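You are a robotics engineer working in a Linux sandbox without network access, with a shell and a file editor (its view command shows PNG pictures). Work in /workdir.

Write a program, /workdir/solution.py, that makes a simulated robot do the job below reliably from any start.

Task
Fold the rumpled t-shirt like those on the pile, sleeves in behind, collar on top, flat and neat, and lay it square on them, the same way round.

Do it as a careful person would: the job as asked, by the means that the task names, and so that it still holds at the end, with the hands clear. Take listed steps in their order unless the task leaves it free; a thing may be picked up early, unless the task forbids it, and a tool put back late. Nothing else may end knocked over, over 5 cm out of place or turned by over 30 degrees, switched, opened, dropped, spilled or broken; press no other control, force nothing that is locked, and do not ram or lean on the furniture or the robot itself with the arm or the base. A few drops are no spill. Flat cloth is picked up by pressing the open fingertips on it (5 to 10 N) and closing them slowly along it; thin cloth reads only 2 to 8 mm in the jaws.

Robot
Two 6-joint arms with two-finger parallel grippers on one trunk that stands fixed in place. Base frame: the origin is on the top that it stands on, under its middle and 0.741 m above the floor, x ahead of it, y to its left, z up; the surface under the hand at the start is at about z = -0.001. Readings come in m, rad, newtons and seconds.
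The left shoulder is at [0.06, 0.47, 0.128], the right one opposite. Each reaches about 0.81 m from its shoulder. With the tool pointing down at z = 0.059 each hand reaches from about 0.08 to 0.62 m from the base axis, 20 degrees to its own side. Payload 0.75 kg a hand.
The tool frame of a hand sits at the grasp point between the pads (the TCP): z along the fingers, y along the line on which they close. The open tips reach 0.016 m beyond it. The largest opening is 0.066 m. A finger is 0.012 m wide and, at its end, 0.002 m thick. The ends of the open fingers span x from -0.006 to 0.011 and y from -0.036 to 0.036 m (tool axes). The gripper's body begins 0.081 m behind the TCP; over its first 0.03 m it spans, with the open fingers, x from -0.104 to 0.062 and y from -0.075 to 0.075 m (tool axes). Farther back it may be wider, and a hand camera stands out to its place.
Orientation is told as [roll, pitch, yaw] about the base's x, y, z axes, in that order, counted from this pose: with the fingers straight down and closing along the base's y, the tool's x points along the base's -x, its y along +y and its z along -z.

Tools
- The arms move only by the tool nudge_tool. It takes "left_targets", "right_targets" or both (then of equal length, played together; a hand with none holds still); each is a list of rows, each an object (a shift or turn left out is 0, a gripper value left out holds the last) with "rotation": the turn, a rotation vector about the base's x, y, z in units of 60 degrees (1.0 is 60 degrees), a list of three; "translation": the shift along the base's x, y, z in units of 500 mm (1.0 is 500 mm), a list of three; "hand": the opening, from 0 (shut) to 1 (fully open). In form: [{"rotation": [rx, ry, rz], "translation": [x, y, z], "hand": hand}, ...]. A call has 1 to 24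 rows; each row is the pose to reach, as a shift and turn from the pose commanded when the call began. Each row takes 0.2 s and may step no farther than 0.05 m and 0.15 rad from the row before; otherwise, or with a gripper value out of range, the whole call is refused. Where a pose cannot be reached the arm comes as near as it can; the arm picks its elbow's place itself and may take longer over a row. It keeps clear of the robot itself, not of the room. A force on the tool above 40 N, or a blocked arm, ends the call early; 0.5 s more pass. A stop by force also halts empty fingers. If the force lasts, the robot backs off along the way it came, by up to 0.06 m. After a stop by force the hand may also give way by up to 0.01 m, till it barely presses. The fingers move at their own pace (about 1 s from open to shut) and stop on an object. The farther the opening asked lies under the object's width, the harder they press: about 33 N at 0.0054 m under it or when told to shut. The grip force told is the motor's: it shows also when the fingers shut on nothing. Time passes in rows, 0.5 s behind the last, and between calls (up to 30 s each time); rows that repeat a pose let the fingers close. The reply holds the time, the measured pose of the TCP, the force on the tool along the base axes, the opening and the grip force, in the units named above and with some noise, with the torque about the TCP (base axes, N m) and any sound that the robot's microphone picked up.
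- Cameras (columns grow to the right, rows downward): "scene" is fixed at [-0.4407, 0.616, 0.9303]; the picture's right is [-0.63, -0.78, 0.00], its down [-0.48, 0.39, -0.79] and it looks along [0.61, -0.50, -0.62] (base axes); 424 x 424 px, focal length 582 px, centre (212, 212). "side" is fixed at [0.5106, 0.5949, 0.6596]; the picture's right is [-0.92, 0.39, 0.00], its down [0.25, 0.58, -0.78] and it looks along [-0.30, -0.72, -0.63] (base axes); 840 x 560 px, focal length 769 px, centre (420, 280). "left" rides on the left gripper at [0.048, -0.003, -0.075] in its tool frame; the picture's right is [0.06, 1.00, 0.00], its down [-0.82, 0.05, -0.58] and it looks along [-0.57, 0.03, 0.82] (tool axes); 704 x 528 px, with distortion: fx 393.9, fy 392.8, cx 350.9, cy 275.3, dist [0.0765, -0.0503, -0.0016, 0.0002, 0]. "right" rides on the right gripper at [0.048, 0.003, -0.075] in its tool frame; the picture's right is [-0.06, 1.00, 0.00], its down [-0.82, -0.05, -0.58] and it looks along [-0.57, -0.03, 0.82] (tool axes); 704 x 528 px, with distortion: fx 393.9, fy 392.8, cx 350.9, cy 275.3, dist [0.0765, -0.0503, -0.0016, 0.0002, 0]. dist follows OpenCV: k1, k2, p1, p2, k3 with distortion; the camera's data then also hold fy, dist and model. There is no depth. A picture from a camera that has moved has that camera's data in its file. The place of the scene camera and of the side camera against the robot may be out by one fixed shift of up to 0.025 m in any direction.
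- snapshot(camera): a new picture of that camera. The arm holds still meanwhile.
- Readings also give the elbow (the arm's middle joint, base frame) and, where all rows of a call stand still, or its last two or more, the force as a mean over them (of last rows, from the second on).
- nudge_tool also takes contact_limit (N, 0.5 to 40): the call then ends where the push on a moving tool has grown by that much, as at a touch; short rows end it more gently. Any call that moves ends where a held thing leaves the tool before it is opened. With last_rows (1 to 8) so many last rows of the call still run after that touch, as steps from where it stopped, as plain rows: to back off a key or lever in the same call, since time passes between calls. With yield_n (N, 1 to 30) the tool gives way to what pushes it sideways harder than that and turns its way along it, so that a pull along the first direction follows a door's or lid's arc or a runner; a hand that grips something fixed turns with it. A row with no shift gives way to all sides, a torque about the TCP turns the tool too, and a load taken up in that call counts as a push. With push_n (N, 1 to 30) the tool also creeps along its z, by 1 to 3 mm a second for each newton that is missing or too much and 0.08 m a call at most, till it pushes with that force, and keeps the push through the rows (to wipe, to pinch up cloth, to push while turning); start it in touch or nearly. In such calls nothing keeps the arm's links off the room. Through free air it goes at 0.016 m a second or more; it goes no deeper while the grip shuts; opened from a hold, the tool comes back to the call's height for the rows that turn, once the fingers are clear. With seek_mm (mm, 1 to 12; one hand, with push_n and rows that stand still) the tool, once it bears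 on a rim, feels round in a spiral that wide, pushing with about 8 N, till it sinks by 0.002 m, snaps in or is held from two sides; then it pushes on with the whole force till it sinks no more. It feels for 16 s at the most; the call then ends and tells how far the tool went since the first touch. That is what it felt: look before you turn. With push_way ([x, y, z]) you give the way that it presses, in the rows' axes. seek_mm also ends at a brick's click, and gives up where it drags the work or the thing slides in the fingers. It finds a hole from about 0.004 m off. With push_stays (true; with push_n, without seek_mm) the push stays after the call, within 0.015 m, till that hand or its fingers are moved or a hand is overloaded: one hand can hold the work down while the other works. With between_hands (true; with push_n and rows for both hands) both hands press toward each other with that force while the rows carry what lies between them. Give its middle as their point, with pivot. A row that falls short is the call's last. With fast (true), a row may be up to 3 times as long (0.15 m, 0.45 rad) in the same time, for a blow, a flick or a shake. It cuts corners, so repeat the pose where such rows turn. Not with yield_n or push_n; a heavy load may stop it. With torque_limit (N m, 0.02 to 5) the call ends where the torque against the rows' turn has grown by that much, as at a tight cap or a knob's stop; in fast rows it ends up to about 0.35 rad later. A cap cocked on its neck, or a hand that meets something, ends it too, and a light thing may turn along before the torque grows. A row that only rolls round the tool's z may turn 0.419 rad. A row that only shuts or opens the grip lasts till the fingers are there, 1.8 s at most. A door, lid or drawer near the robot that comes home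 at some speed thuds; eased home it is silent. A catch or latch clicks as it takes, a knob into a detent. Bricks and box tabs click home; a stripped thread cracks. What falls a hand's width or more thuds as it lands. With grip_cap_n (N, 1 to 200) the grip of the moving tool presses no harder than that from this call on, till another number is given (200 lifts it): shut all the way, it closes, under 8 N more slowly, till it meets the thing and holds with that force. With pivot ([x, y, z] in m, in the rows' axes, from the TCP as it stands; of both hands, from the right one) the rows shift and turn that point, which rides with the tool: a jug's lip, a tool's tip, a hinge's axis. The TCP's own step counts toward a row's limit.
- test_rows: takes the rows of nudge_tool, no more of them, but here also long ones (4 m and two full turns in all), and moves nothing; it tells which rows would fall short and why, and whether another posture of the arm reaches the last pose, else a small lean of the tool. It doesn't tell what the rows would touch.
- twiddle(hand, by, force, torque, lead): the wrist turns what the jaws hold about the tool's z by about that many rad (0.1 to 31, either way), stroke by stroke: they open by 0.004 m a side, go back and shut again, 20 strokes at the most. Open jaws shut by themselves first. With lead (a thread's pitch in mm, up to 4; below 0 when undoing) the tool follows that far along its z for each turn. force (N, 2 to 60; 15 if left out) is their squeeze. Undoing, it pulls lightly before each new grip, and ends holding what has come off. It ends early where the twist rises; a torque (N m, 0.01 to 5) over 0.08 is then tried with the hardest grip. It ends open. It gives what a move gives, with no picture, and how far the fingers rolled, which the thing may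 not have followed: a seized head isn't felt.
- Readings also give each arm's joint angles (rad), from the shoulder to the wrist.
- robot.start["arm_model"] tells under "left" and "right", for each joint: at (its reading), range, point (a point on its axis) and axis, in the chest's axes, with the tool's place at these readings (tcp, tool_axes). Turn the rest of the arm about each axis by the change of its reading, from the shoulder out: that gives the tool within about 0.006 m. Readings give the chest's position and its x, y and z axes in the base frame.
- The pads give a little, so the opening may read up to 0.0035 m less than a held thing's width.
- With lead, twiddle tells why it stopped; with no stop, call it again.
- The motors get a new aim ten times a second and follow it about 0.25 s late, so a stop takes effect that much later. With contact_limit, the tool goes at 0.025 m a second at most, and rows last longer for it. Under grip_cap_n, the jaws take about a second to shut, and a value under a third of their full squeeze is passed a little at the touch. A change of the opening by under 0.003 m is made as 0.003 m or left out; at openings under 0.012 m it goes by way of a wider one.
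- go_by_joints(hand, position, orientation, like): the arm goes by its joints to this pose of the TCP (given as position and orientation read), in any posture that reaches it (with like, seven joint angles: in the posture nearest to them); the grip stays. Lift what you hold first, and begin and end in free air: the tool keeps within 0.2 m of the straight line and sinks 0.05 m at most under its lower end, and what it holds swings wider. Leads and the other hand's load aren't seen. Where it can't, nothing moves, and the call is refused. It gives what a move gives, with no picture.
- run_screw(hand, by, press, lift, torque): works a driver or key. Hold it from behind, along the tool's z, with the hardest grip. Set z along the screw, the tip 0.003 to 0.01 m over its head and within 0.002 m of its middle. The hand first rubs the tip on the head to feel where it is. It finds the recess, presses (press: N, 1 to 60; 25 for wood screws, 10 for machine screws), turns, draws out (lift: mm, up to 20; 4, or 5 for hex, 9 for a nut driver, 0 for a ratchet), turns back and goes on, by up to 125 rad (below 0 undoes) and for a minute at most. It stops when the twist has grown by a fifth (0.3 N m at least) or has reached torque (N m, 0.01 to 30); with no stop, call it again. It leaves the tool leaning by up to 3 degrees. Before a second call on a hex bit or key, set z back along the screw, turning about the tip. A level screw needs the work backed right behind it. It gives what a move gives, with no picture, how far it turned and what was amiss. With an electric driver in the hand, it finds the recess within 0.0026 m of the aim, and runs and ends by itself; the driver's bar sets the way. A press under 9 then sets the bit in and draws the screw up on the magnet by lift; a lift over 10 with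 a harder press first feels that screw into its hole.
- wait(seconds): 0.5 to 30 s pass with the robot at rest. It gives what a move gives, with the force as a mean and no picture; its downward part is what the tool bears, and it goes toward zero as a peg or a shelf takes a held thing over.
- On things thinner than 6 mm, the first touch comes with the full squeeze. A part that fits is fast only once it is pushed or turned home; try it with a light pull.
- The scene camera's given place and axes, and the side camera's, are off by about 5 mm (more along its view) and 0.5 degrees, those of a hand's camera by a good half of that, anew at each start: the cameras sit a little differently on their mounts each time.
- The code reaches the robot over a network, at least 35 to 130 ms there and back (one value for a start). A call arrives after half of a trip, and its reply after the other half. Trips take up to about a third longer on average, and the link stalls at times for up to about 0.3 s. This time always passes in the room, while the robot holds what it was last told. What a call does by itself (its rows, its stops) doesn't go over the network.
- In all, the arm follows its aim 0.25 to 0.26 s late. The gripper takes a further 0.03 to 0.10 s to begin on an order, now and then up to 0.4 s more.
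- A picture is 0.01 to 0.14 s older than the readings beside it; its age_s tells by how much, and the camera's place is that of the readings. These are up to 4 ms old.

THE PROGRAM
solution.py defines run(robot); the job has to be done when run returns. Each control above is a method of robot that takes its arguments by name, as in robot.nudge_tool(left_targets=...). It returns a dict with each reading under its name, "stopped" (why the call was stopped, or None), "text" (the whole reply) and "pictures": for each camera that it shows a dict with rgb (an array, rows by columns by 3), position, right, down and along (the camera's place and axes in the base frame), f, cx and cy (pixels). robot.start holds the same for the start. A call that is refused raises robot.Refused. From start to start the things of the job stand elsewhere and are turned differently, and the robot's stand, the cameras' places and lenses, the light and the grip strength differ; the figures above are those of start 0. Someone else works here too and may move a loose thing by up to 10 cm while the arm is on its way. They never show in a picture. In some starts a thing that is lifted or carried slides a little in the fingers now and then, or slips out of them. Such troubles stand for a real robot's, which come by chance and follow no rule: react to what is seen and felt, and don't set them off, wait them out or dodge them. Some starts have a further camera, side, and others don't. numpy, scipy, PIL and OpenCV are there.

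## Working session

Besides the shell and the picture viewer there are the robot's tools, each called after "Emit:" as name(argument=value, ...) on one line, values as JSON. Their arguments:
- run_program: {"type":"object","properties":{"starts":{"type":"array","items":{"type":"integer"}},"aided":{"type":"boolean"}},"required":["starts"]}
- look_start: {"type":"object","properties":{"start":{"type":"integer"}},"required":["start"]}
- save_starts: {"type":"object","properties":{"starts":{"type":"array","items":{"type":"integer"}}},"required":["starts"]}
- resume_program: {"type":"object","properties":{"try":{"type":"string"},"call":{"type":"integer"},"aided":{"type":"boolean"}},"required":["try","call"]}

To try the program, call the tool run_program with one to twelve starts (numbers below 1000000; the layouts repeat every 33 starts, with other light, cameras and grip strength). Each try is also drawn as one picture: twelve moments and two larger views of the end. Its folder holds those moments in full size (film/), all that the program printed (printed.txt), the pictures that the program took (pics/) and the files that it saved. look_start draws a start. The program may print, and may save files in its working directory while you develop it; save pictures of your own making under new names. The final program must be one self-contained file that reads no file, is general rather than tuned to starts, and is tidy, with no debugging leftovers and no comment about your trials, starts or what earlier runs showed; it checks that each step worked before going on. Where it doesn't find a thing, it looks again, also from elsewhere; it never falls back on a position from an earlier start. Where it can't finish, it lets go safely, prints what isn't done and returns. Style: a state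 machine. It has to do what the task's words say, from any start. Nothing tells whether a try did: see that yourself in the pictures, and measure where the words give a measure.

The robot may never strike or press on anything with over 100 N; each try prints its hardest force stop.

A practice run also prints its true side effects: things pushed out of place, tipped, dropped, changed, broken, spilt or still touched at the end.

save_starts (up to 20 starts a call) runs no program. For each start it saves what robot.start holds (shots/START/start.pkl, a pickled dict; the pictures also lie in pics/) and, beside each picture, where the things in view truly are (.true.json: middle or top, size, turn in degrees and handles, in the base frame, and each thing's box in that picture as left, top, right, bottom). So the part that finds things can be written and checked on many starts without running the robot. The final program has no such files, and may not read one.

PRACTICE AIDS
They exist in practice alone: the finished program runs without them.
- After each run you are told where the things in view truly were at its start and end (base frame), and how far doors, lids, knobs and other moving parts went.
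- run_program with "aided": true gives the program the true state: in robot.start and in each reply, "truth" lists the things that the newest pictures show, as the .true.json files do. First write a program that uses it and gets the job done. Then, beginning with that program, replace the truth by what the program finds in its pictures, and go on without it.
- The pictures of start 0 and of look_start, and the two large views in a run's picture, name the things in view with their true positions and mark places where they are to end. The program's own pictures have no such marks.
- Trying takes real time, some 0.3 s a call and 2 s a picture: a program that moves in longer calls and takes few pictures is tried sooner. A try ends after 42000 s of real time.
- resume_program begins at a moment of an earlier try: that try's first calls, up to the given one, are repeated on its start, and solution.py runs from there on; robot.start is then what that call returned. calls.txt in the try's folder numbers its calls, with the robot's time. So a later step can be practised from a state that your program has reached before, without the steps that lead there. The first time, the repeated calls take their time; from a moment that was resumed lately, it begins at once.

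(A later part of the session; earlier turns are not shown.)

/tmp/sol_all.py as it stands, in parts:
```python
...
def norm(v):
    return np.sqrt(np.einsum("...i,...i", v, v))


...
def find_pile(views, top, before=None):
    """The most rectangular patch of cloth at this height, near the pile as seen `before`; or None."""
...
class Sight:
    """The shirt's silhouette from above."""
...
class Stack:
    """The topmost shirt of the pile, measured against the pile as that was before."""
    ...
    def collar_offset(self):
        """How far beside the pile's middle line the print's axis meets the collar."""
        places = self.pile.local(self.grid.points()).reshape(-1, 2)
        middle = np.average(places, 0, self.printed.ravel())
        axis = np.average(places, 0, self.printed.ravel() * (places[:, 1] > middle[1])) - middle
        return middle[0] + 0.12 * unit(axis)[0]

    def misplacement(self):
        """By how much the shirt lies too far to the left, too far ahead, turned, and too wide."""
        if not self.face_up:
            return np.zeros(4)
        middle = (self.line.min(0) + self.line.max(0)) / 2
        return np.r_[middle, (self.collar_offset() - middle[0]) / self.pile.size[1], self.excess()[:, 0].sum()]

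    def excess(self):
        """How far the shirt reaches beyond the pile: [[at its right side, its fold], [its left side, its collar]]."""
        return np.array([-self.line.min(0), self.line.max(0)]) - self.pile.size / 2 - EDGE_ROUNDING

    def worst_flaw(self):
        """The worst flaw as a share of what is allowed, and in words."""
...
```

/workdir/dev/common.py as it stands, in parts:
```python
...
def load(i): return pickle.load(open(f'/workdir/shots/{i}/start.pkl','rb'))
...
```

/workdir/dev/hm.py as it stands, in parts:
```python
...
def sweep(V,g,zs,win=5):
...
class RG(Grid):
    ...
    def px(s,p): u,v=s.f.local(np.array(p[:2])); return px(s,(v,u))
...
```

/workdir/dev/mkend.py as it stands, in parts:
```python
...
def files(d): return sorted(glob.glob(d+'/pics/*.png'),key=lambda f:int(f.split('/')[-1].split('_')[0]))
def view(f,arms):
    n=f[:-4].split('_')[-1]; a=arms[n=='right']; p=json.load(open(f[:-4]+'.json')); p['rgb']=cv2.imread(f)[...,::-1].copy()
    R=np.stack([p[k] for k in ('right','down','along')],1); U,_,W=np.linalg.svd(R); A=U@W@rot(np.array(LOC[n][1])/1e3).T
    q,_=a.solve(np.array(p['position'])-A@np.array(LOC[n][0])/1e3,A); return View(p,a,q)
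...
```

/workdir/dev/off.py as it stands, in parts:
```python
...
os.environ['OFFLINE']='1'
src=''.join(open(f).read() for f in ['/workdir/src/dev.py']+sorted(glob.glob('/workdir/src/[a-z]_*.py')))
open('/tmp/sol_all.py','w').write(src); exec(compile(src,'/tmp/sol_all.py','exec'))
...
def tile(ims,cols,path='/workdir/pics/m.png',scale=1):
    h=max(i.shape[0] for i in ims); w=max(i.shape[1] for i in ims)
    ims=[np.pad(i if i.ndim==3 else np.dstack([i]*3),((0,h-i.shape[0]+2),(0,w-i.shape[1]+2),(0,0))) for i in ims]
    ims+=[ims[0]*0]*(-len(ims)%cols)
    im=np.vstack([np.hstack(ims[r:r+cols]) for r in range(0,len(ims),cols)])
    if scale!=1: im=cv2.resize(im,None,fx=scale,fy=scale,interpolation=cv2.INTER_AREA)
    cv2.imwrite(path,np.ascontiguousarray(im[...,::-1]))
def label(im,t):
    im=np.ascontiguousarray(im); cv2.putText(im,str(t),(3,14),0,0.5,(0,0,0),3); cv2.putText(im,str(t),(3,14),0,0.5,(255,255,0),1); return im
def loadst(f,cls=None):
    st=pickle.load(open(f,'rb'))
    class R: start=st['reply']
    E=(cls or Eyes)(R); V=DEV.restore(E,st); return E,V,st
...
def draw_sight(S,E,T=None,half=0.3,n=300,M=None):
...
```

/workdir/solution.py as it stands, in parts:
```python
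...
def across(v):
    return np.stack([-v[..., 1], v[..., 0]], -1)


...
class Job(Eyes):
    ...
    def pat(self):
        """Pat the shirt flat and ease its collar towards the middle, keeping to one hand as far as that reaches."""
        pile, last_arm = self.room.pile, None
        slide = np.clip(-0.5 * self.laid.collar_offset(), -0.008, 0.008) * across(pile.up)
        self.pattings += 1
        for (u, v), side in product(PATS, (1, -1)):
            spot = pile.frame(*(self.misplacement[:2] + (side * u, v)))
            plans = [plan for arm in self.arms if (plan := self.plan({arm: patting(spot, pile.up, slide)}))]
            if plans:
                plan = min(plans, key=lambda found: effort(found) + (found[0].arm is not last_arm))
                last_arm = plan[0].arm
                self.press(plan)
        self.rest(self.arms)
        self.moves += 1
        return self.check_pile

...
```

View /workdir/pics/m.png

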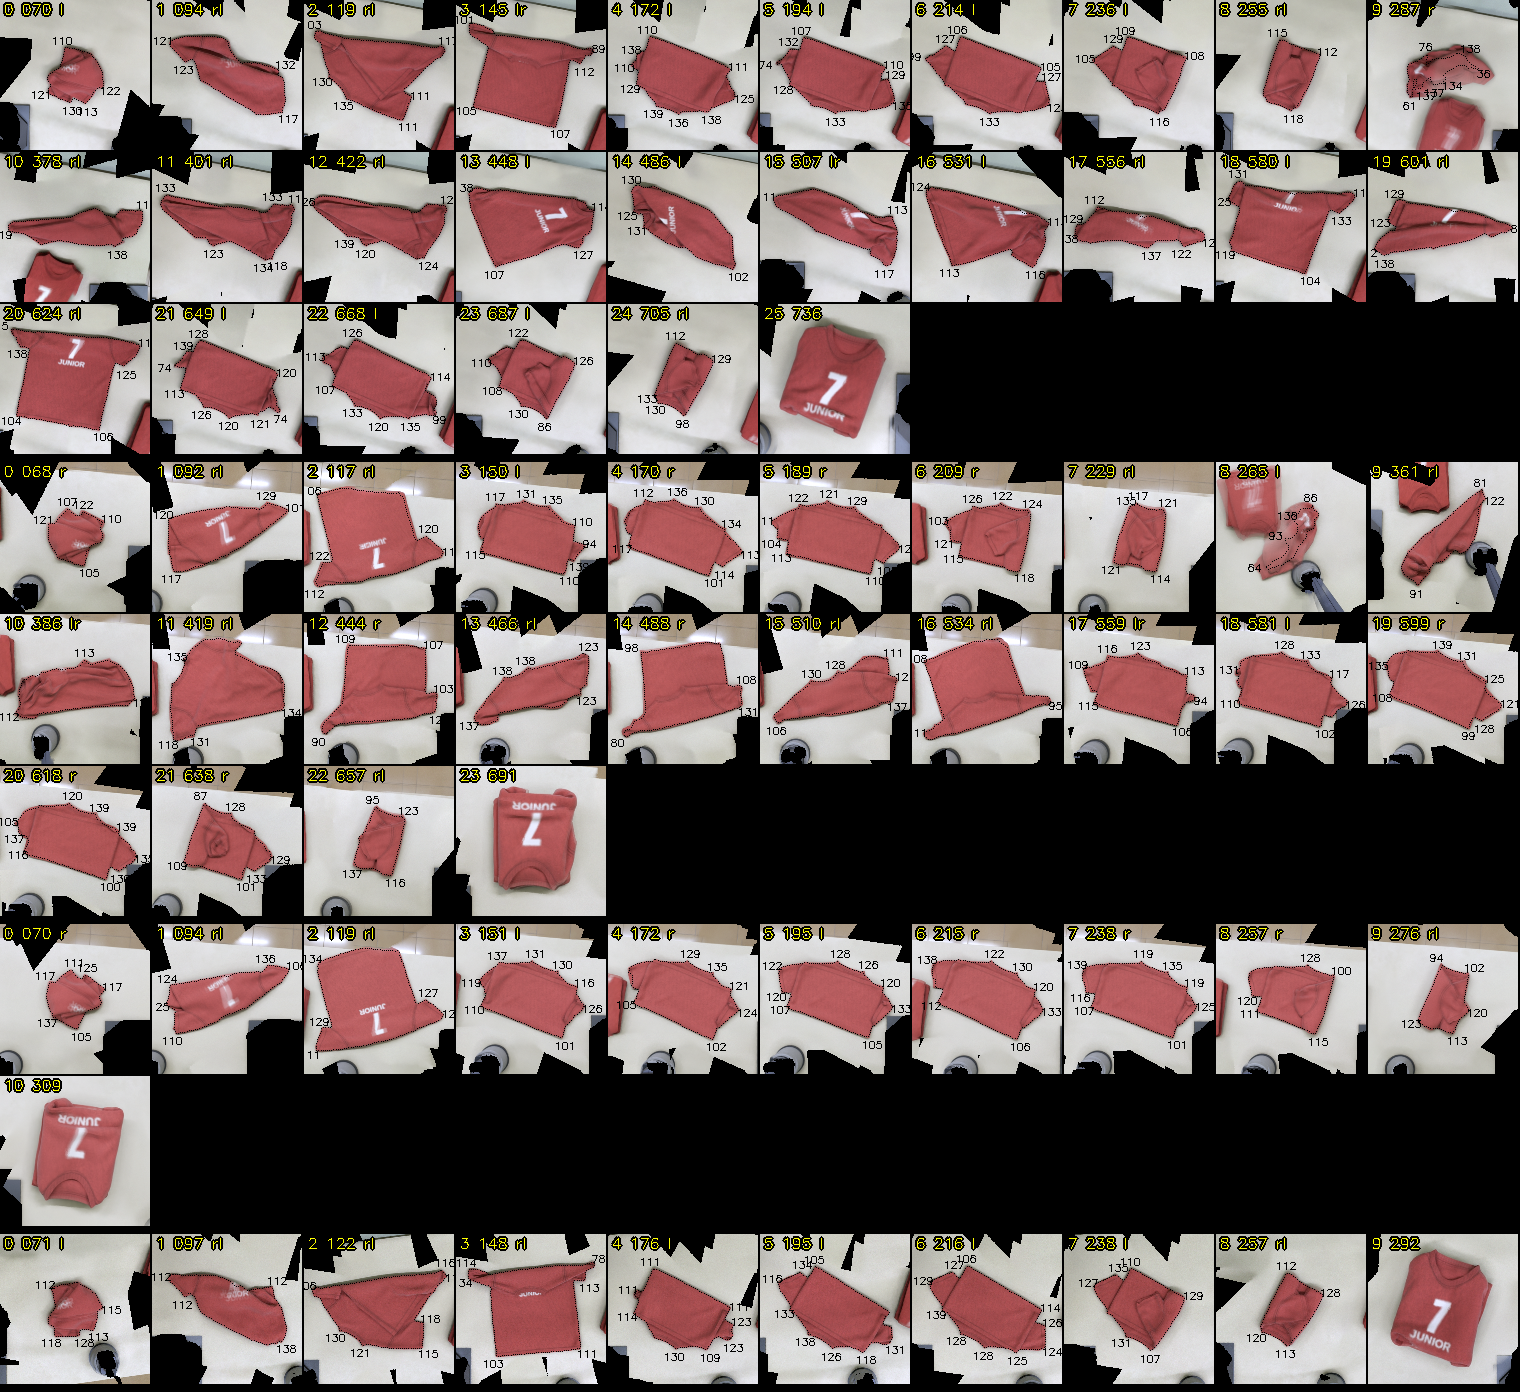

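```bash
cd /workdir/dev && cat > rej.py <<'E'
from mkend import *
import hm
# rej.py RUN starts: every look at a stack of a clean run (before and after patting), with the packet before it
run=sys.argv[1]; ims=[]
for s in sys.argv[2:]:
    d=f'/workdir/runs/{run}_start{s}'; E,_,st=loadst(d+'/st99.pkl'); fs=[f for f in files(d) if '/000_' not in f][18:]
    P=np.array([json.load(open(f[:-4]+'.json'))['position'] for f in fs]); ref=P[-4:]
    hit=[i for i in range(len(P)-3) if norm(P[i:i+4]-ref).max()<0.04]; k=0
    for i0 in hit:
        if i0-6 not in hit or P[i0-1,2]>0.3: continue
        B=[view(f,E.arms) for f in fs[i0-6:i0-2]]; pile=find_pile(B,E.room.pile.top,E.room.pile)
        j=i0-7
        while P[j,2]>0.3: j-=1
        V=[view(f,E.arms) for f in fs[j+1:i0-6]]; Si=Sight(V,E.room,0.012); im,_=draw_sight(Si,E,half=0.135,n=200); row=[label(im,f'{s} {k}')]
        i=i0
        while i in hit:
            F=[view(f,E.arms) for f in fs[i:i+4]]; S=Stack(F,pile)
            print(s,k,fs[i].split('/')[-1],np.round(S.worst_flaw()[0],2),S.worst_flaw()[1],np.round(S.excess().ravel()*1e3),round(S.collar_offset()*1e3),S.misplacement())
            g=hm.RG(pile.centre,pile.up,0.15,0.0015); H,C=hm.sweep(F,g,E.room.table+np.arange(0,0.1,0.003),3); im=np.clip(C*220,0,255).astype('u1').copy()
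            cv2.rectangle(im,px(g,(0.1145,0.0945)),px(g,(-0.1145,-0.0945)),(0,0,0)); im=np.pad(im,((0,0),(0,max(0,200-im.shape[1])),(0,0)))[:200,:200].copy(); row.append(label(im,'%.2f'%S.worst_flaw()[0])); i+=4
        ims+=(row+[row[0]*0]*4)[:4]; k+=1
tile(ims,8)
E
timeout 570 python3 rej.py 097 825 6368 5561 18341
```

```text
825 0 287_right.png 0.68 it does not lie flat [ 4. 11. 12.  1.] 11 [ 0.004 -0.005  0.032  0.015]
825 0 328_right.png 1.16 it has not the size of the others [21. 11.  8.  2.] -10 [-0.006 -0.005 -0.015  0.029]
825 1 736_right.png 0.69 it has not the size of the others [ 1. -4. 16. -5.] -5 [ 0.007 -0.    -0.059  0.017]
825 1 775_right.png 0.71 it does not lie square on the others [-0. -3. 18. -6.] 2 [ 0.009 -0.001 -0.031  0.017]
6368 0 271_right.png 0.92 it does not lie flat [ 1. -0. 19.  7.] 20 [0.009 0.003 0.051 0.02 ]
6368 0 312_right.png 1.11 it has not the size of the others [15.  6. 13.  3.] 0 [-0.001 -0.002  0.005  0.028]
6368 1 925_right.png 0.83 its collar is not in the middle [  3.  14.   8. -12.] -21 [ 0.002 -0.013 -0.106  0.01 ]
6368 1 964_right.png 0.53 a part of it sticks out [  2.  11.  11. -10.] -7 [ 0.005 -0.011 -0.055  0.012]
5561 0 265_left.png 0.98 its collar is not in the middle [ 1. -1.  4.  4.] 24 [0.002 0.003 0.104 0.006]
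5561 0 307_left.png 1.03 it does not lie square on the others [ 26. -12.  -6.  14.] 2 [-0.016  0.013  0.081  0.02 ]
5561 1 691_left.png 0.68 it does not lie flat [-12.  10.   6. -14.] -7 [ 0.009 -0.012 -0.07  -0.006]
5561 1 731_left.png 0.62 it does not lie square on the others [-11.   6.   7. -16.] -6 [ 0.009 -0.011 -0.066 -0.005]
5561 1 771_left.png 0.62 it does not lie square on the others [-13.   6.  10. -16.] -5 [ 0.012 -0.011 -0.078 -0.003]
18341 0 277_right.png 0.93 it does not lie square on the others [ -6.   3.  23. -17.] 20 [ 0.014 -0.01   0.025  0.017]
18341 0 319_right.png 1.59 it has not the size of the others [ 19.  19.  20. -21.] 0 [ 0.    -0.02  -0.003  0.04 ]
18341 1 963_right.png 1.88 its collar is not in the middle [ 8.  5.  9. -3.] -47 [ 0.    -0.004 -0.217  0.016]
18341 2 1411_right.png 0.76 its collar is not in the middle [ 4. -5. 14. -1.] -19 [ 0.005  0.002 -0.11   0.018]
18341 2 1450_right.png 0.82 it has not the size of the others [ 2. -5. 18.  2.] -6 [ 0.008  0.004 -0.064  0.02 ]
```

View /workdir/pics/m.png

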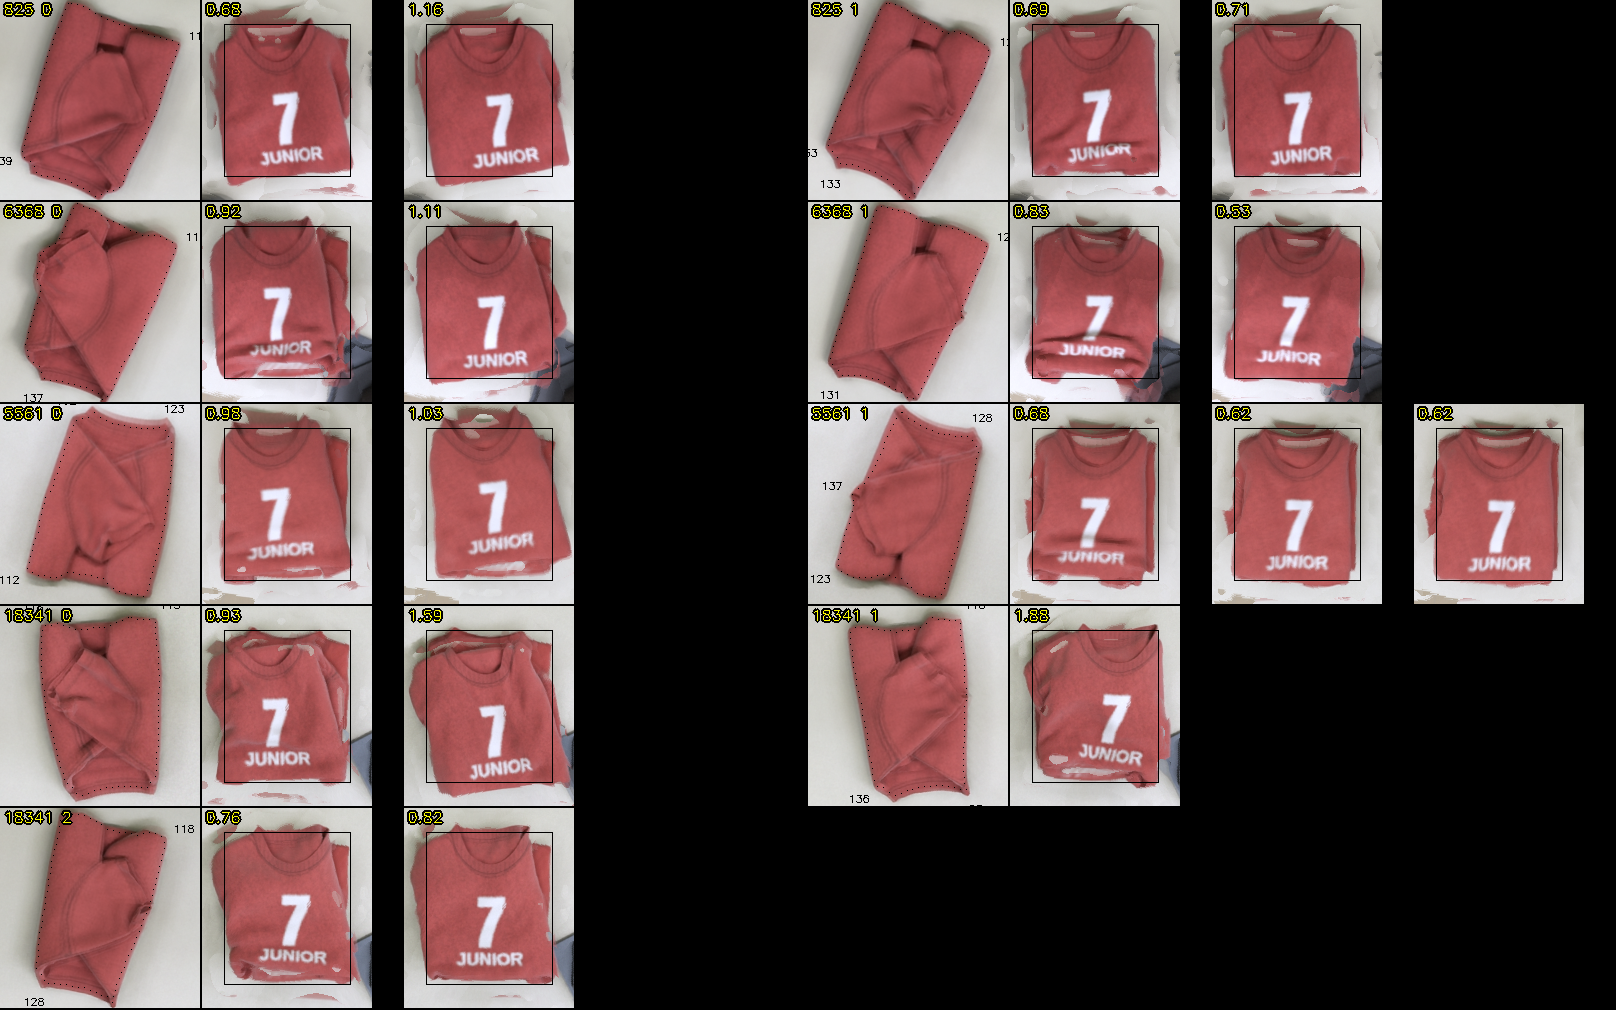

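```bash
cd /workdir/dev && timeout 570 python3 rej.py 097 1728 3568 4730 6451 6852 2274 13234 25643; sed -n '/^class Stack/,/^class [A-Z][a-z]*[:(]/p' ../solution.py | head -150; sed -n '/^def patting/,/^$/p' ../solution.py; grep -n "^PATS\|^LAST_NEW\|^MOST_CORR" ../solution.py
```

```text
1728 0 271_right.png 0.6 it does not lie flat [-5.  6. -8. -4.] -5 [-0.001 -0.005 -0.015 -0.013]
1728 0 312_right.png 0.43 a part of it sticks out [ 0.  3. -3. -3.] -4 [-0.002 -0.003 -0.01  -0.003]
3568 0 263_left.png 0.52 it does not lie flat [-8. -2. 10. -6.] 12 [ 0.009 -0.002  0.012  0.003]
3568 0 304_left.png 0.29 its collar is not in the middle [ 2.  0. -0. -2.] -7 [-0.001 -0.001 -0.027  0.002]
4730 0 309_left.png 1.0 it does not lie flat [-9.  2.  1.  2.] 1 [ 0.005  0.    -0.017 -0.008]
4730 0 351_left.png 0.6 it does not lie flat [-7. -7.  1.  2.] 0 [ 0.004  0.005 -0.019 -0.005]
6451 0 256_left.png 0.76 it does not lie flat [-8. -6.  7.  1.] 14 [ 0.007  0.003  0.032 -0.001]
6451 0 298_left.png 0.61 it does not lie square on the others [ 15. -13.  -7.   7.] -3 [-0.011  0.01   0.035  0.008]
6852 0 247_left.png 0.81 its collar is not in the middle [-7. -5. 17.  7.] 20 [0.012 0.006 0.039 0.01 ]
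6852 0 288_left.png 0.73 it has not the size of the others [  7. -17.  12.  10.] 11 [0.002 0.014 0.04  0.018]
2274 0 270_left.png 0.68 it does not lie flat [-3. -2. -1. -1.] -5 [ 0.001  0.    -0.026 -0.004]
2274 0 312_left.png 0.44 it does not lie flat [ 3. -3.  2. -2.] -10 [-0.     0.    -0.043  0.005]
13234 0 292_right.png 0.76 it does not lie flat [ 4. -2. 11.  6.] 5 [0.004 0.004 0.006 0.015]
13234 0 333_right.png 0.72 it has not the size of the others [14. -0.  4. -0.] -11 [-0.005 -0.    -0.028  0.018]
25643 0 272_right.png 0.68 it does not lie flat [-5. -6.  6.  2.] -2 [ 0.005  0.004 -0.035  0.001]
25643 0 316_right.png 0.44 it does not lie square on the others [ -2. -11.   5.   3.] -6 [ 0.004  0.007 -0.046  0.002]
class Stack:
    """The topmost shirt of the pile, measured against the pile as that was before."""

    def __init__(self, views, pile):
        self.views, self.pile = views, pile
        self.grid = grid = Grid(pile.centre - 0.2, pile.centre + 0.2, 0.002)
        self.rise = max(np.arange(-0.008, 0.06, 0.004), key=self.agreement)
        cloth, _, pale = self.votes(self.rise)
        self.printed = pale / np.maximum(cloth, 1) * (pile.outside(grid.points()) < 0.01)
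        print_share = self.printed.sum() * grid.step ** 2 / pile.print_area
        heights = relief(views, grid, pile.top + np.arange(-0.008, 0.07, 0.002))
        self.thickness = np.percentile(heights[pile.outside(grid.points()) < -0.02], 95) - pile.top
        self.bare = self.rise < 0.006 and print_share > 0.85
        cloth, bare, _ = self.votes(0.02)
        hulls = blobs(grow(grow((cloth > 1) & (bare == 0), -2), 2))
        self.face_up = bool(hulls) and 0.006 < self.rise < 0.05 and print_share > 0.6
        self.line = pile.local(outline_of(hulls[0], grid)) if hulls else None

    def votes(self, rise):
        """How many views show cloth, no cloth, and print, when they are cast on a plane above the pile."""
        mosaics = [Mosaic([view], self.grid, self.pile.top + rise) for view in self.views]
        solid = [ndimage.binary_fill_holes(grow(grow(mosaic.red, 6), -6)) for mosaic in mosaics]
        return np.sum([(cloth, grow(mosaic.seen, -4) & ~cloth, grow(cloth, -3) & mosaic.seen & ~mosaic.red)
                       for cloth, mosaic in zip(solid, mosaics)], 0)

    def agreement(self, rise):
        pale = self.votes(rise)[2]
        return (pale ** 2).sum() / (pale.sum() + 50)

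    def collar_offset(self):
        """How far beside the pile's middle line the print's axis meets the collar."""
        places = self.pile.local(self.grid.points()).reshape(-1, 2)
        middle = np.average(places, 0, self.printed.ravel())
        axis = np.average(places, 0, self.printed.ravel() * (places[:, 1] > middle[1])) - middle
        return middle[0] + 0.12 * unit(axis)[0]

    def misplacement(self):
        """By how much the shirt lies too far to the left, too far ahead, turned, and too wide."""
        if not self.face_up:
            return np.zeros(4)
        middle = (self.line.min(0) + self.line.max(0)) / 2
        return np.r_[middle, (self.collar_offset() - middle[0]) / self.pile.size[1], self.excess()[:, 0].sum()]

    def excess(self):
        """How far the shirt reaches beyond the pile: [[at its right side, its fold], [its left side, its collar]]."""
        return np.array([-self.line.min(0), self.line.max(0)]) - self.pile.size / 2 - EDGE_ROUNDING

    def worst_flaw(self):
        """The worst flaw as a share of what is allowed, and in words."""
        if not self.face_up:
            return np.inf, "its front does not lie on top"
        line, excess = self.line, self.excess()
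        u, v = (line - self.misplacement()[:2]).T
        flaws = [(abs(excess.sum(0)).max() / TOLERANCE, "it has not the size of the others"),
                 (abs(excess).max() / TOLERANCE, "it does not lie square on the others"),
                 ((self.thickness - FOLDED_THICKNESS) / TOLERANCE, "it does not lie flat"),
                 (abs(self.collar_offset()) / TOLERANCE, "its collar is not in the middle"),
                 (max(bulge(v, u), bulge(v, -u), bulge(u, -v)) / MOST_BULGE, "a part of it sticks out")]
        return max(flaws)


def bulge(along, out):
    """How far a centred outline stands out beyond the straight run of the edge that faces `out`."""
    stations = along.max() * np.linspace(-0.95, 0.95, 31)
    edge = np.array([out[abs(along - station) < 0.003].max() for station in stations])
    run = (abs(stations) < 0.85 * along.max()) & (edge > np.median(edge) - 0.012)
    return (edge - np.polyval(np.polyfit(stations[run], edge[run], 1), stations)).max()


# ---------------------------------------------------------------- where to work

MAP_HEIGHTS = (0.01, 0.15, 0.3, 0.45, 0.55)
HOPELESS = 12.0


class ReachMap:
    """How hard it is for an arm to bring its fingertips to each place."""

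    def __init__(self, arm, room):
        self.grid = Grid(*WORK_AREA, 0.02)
        tips = np.array([at(self.grid.points(), room.table + z) for z in MAP_HEIGHTS]).reshape(-1, 3)
        facing = rot_z(arm.bearing(tips))
        weight = np.where(tips[:, 2] < 0.1, 1.5, 0.1)
        cost = np.full(len(tips), HOPELESS)
        hopeful = (norm(tips - arm.shoulder) < FULL_REACH + HAND + TIP) & (norm((tips - arm.shoulder)[:, :2]) > 0.15)
        for lean in 1.3 * LEANS[norm(LEANS) < 1.4]:
            for yaw in (0.0, np.pi / 2, -np.pi / 2):
                k = np.flatnonzero(hopeful & (cost > weight * norm(lean) ** 2 + 0.03))
                attitude = rot(at(lean, 0)) @ tool_axes(yaw)
                k = k[norm(tips[k] - (HAND + TIP) * facing[k] @ attitude[:, 2] - arm.shoulder) < FULL_REACH]
                strain = postures(arm, tips[k], facing[k] @ attitude, room)[2]
                cost[k] = np.minimum(cost[k], strain + weight[k] * norm(lean) ** 2)
        self.cost = cost.reshape((-1,) + self.grid.shape)

    def __call__(self, xy, height=0.0):
        return self.grid.sample(self.cost[abs(np.subtract(MAP_HEIGHTS, height)).argmin()], xy)


def within_reach(spots, height, home, hand, longest=0.78):
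    """Draw the spots that are too far for a hand towards `home`."""
    for _ in range(24):
        far = norm(at(spots, height) - LEFT_SHOULDER * (1, hand, 1)) > longest
        spots = spots + 0.007 * far[..., None] * unit(home - spots)
    return spots


def shortfall(gap, wanted, scale):
    return (np.maximum(wanted - gap, 0) / scale) ** 2


class Sites:
def patting(spot, up, slide):
    """Press the open fingertips on the shirt that lies on the pile, slide them a little, and lift them again."""
    rows = [(*(spot + share * slide), PILE_HEIGHT + z)
            for share, z in ((-0.5, 0.05), (-0.5, 0.007), (0, 0.007), (0.5, 0.007), (0.5, 0.007), (0.5, 0.085))]
    return twisted(heading(up), np.vstack([at(spot, 0), spaced(rows, 0.016)]), 0.2, opening=FULL_OPENING,
                   stiffness=((2, 2), (0.5, 0.5), (1, 1)))

1744:LAST_NEW_TRY = 60
1753:MOST_CORRECTION = np.array([0.015, 0.015, 0.12, 0.012])
1755:PATS = ((0.012, -0.033), (0.06, -0.04), (0.028, 0.005), (0.068, 0.0), (0.05, -0.015), (0.03, -0.05), (0.068, -0.062))
```

View /workdir/pics/m.png

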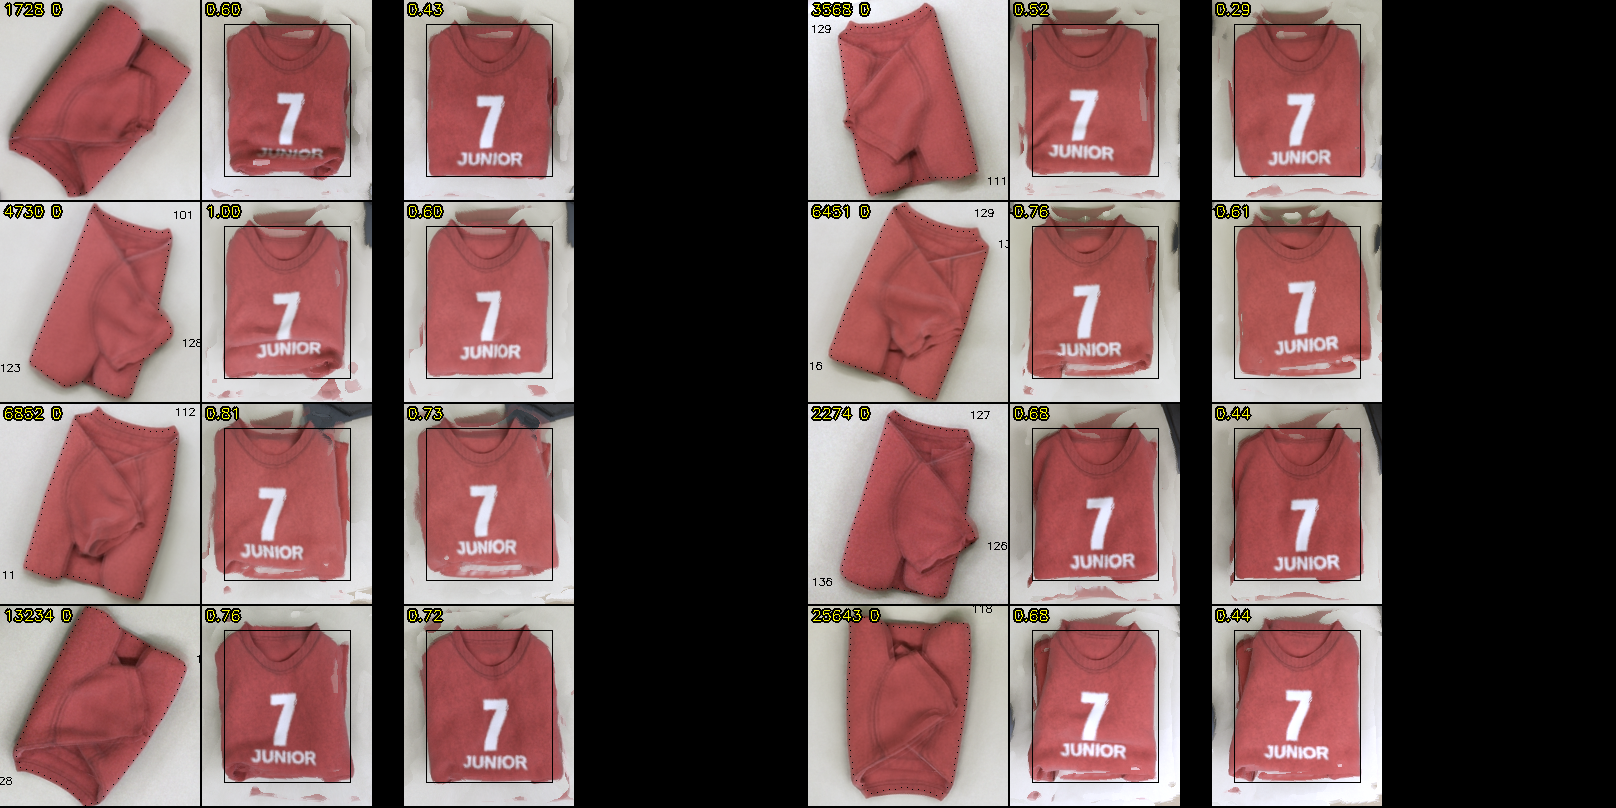

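```bash
cd /workdir && cmp solution.py dev/solution_097.py && echo same; sed -n '/^class Folded/,/^class Stack/p' solution.py | head -120; sed -n '/^def stacking/,/^def patting/p' solution.py; cat dev/fin.sh; python3 - <<'E'
import numpy as np
# slide, change of collar, of right edge, of width (mm)
D=np.array([[-5.5,-21,17,14],[2.5,7,-1,0],[-8,-20,14,8],[8,14,-1,2],[-8,-22,25,14],[3.5,1,1,1],[-8,-20,25,23],[8,13,-2,2],[2.5,1,5,10],[-6,-19,10,-1],[-.5,-1,2,3],[-7,-17,23,9],[-8,-9,14,8],[2.5,-5,6,9],[-2.5,-16,10,3],[1,-4,3,1]])
for k,n in ((1,'collar'),(2,'right edge'),(3,'width')):
    p=np.polyfit(D[:,0],D[:,k],1); print(n,p.round(2),(D[:,k]-np.polyval(p,D[:,0])).std().round(1))
E
```

```text
same
class Folded:
    """The shirt doubled over its waist: the frame stands on the middle of that fold and points to the collar."""

    def __init__(self, sight, roughly_up):
        self.sight, line = sight, sight.outline

        def edge(up):
            return line[line @ up < np.percentile(line @ up, 3) + 0.005]

        up = max(way(heading(roughly_up) + np.radians(np.arange(-40, 41))), key=lambda up: np.ptp(edge(up) @ across(up)))
        frame = Frame(edge(up).mean(0), up)
        for _ in range(2):
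            u, v = frame.local(line).T
            beside = u[(v > 0.012) & (v < 0.034)]
            if len(beside) < 8:
                raise Trouble("the shirt has no straight fold")
            ends = np.array([np.percentile(beside[s * (beside - beside.mean()) >= 0], 50 - 30 * s) for s in (1, -1)])
            along = abs(u - ends.mean()) < max(0.45 * np.ptp(ends), 0.01)
            along &= v < np.percentile(v[along], 25) + 0.025
            slope, offset = np.polyfit(u[along] - ends.mean(), v[along], 1)
            frame = Frame(frame(ends.mean(), offset), unit(frame.up - slope * across(frame.up)))
        self.frame, self.width = frame, np.ptp(ends)
        self.u, self.v = frame.local(line).T
        self.length = np.percentile(self.v, 98)

    def axis(self):
        """The frame that points to the middle of the collar's end, once both sides are folded."""
        levels = self.length - np.linspace(0.02, 0.05, 5)
        middle = np.median([self.edge_at(1, v) - self.edge_at(-1, v) for v in levels]) / 2
        return Frame(self.frame.origin, unit(self.frame(np.clip(middle, -0.015, 0.015), self.length) - self.frame.origin))

    def length_at(self, u):
        near = abs(self.u - u) < 0.008
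        return self.v[near].max() if near.any() else 0.0

    def edge_at(self, side, v):
        near = abs(self.v - v) < 0.008
        return (side * self.u[near]).max() if near.any() else 0.0

    def sleeve(self, side):
        """The outermost corner on one side, about where the sleeve's tip belongs."""
        astray = np.maximum(abs(self.v - FLAT_SLEEVE[1]) - 0.015, 0)
        return self.sight.corner_at(self.sight.outline[np.argmax(side * self.u - 0.4 * astray)])

    def slack(self, side):
        """How far a sleeve's tip is from lying straight out."""
        u, v = self.frame.local(self.sleeve(side).tip)
        return max(FLAT_SLEEVE[0] - side * u, 0.5 * abs(v - FLAT_SLEEVE[1]))


class Stack:
def stacking(start, size, aim, side, bow, spare=0.0):
    """Lift the packet by the corners of its fold, and lay it with its other face up and its middle on `aim`.

    The hands keep `spare` farther from each other and from what stands behind the pile."""
    (width, length), inset = size, 0.003
    # Beside an arm's base the packet is laid a little away from it, and the far arm has to stretch and to start short.
    near, far = (LEFT_SHOULDER * (1, s * np.sign(aim.origin[1]), 1) for s in (1, -1))
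    aside = np.interp(norm(aim.origin - near[:2]), [0.25, 0.28], [0.006, 0]) * side * np.sign(near[1])
    give = np.interp(norm(at(aim(0, 0.14), 0.25) - far), [0.86, 0.92], [0, 0.01])
    goal = Frame(aim(aside, 0.026 + spare - length / 2), aim.up)
    first, last = swing_of(side * across(start.up)), swing_of(-side * across(goal.up))
    apart, taut, top, low = width - 0.045 + spare, width - 0.033 + spare, length + 0.015, PILE_HEIGHT + 0.04
    lift = ((inset, 0, 0.3), (0.05, 0.09, 0.3), (0.12, 0.16, 0.15), (0.18, 0.2, 0), (0.18, 0.26, 0))
    share, height = LAYING.T
    lay = np.c_[inset + (length + 0.012 - spare - 2 * give) * (1 - share), low + (top - low) * height, -0.3 * share]
    lay = np.vstack([[0.16, 0.29, 0]] + [[lay[0, 0], top + 0.025, 0]] * (SETTLING_ROWS + 3) + [lay])
    states = [(*start(0, v), z, first, slant, apart) for v, z, slant in lift]
    states.append((*clear_of_post((start(0, 0.18) + goal(0, 0.16)) / 2, bow), 0.28, (first + last) / 2, 0, taut))
    states += [(*goal(0, v), z, last, slant, taut) for v, z, slant in lay]

    def hold(track, sign, slant, splay):
        """Whatever the fingers' slant to the packet, the inner one comes down on the same spot."""
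        grounded = 1 - np.minimum(np.maximum.accumulate(track[:, 2]) / 0.2, 1)
        landed = np.interp(np.maximum.accumulate(track[::-1, 2])[::-1], [low, top], [1, 0])
        inward = heading(start.up) - sign * slant
        shift = 0.021 * (way(heading(start.up) - sign * 0.8) - way(inward))
        # The packet hangs as wide as it lay if the fingers keep nearly their angle to its edges.
        angles = np.c_[slant * (1 - grounded), 0 * grounded, splay + grounded * (FLARE - slant)]
        return Hold(inward, track + np.c_[np.outer(grounded, at(shift, 0)), sign * angles], cost=0.5 * abs(slant - 0.8),
                    opening=0.044, deeper=-sign * across(way(heading(start.up) + track[:, 3])),
                    trail=at(np.outer(np.sqrt(1 - (1 - landed) ** 2), goal.up), grounded + landed - 1),
                    stiffness=((8, 2), (0.3, 0.08), (4, 1)))

    return [[hold(track, sign, slant, splay)
             for slant in (0.4, 0.8, 1.1) for splay in (0.2, 0.55, 0.9, 1.25) if splay > slant - 0.6]
            for track, sign in zip(both_tracks(states, 0.035, 0.8 + give), (side, -side))]


def patting(spot, up, slide):
#!/bin/sh
cd /workdir; cat src/head.txt src/[a-z]_*.py | grep -v '#DEV$' > solution.py; python3 -m py_compile solution.py; grep -c DEV solution.py; wc solution.py
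collar [ 2.   -4.19] 4.5
right edge [-1.44  7.14] 4.2
width [-0.63  5.62] 5.2
```

```bash
cd /workdir && grep -n "slide = np.clip\|^PATS" -B1 src/*.py && python3 - <<'E'
import glob
for f in glob.glob('/workdir/src/[a-z]_*.py'):
    s=open(f).read(); t=s
    t=t.replace("slide = np.clip(-0.5 * self.laid.collar_offset(), -0.008, 0.008) * across(pile.up)","slide = np.clip(-0.33 * (self.laid.collar_offset() + PAT_DRIFT), -0.008, 0.008) * across(pile.up)")
    if '\nPATS = ' in t and 'PAT_DRIFT =' not in t:
        i=t.index('\n',t.index('\nPATS = ')+1)
        t=t[:i]+"\nPAT_DRIFT = -0.004  # how far to the left the collar creeps under pats that do not slide"+t[i:]
    if t!=s: open(f,'w').write(t); print('changed',f)
E
sh dev/fin.sh; diff dev/solution_097.py solution.py; cp solution.py dev/solution_098.py
python3 - <<'E'
import random
random.seed(13)
L=[3,5,6,7,8,9,10,13,14,15,18,19,20,22,23,24,25,27,28,29,31]
random.shuffle(L)
print([(l+33*random.randint(400,20000),l) for l in L])
E
```

```text
src/i_job.py-15-# Where one half of the folded shirt is patted, from its middle.
src/i_job.py:16:PATS = ((0.012, -0.033), (0.06, -0.04), (0.028, 0.005), (0.068, 0.0), (0.05, -0.015), (0.03, -0.05), (0.068, -0.062))
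--
src/i_job.py-364-        pile, last_arm = self.room.pile, None
src/i_job.py:365:        slide = np.clip(-0.5 * self.laid.collar_offset(), -0.008, 0.008) * across(pile.up)
changed /workdir/src/i_job.py
0
  2163  13080 106278 solution.py
1755a1756
> PAT_DRIFT = -0.004  # how far to the left the collar creeps under pats that do not slide
2093c2094
<         slide = np.clip(-0.5 * self.laid.collar_offset(), -0.008, 0.008) * across(pile.up)
---
>         slide = np.clip(-0.33 * (self.laid.collar_offset() + PAT_DRIFT), -0.008, 0.008) * across(pile.up)
[(105061, 22), (296995, 28), (500964, 24), (485473, 10), (164066, 23), (290792, 29), (397851, 3), (266269, 25), (539557, 7), (607627, 31), (623210, 5), (477728, 20), (407028, 6), (477991, 19), (352491, 18), (140112, 27), (387329, 8), (656251, 13), (297471, 9), (498051, 15), (612494, 14)]
```

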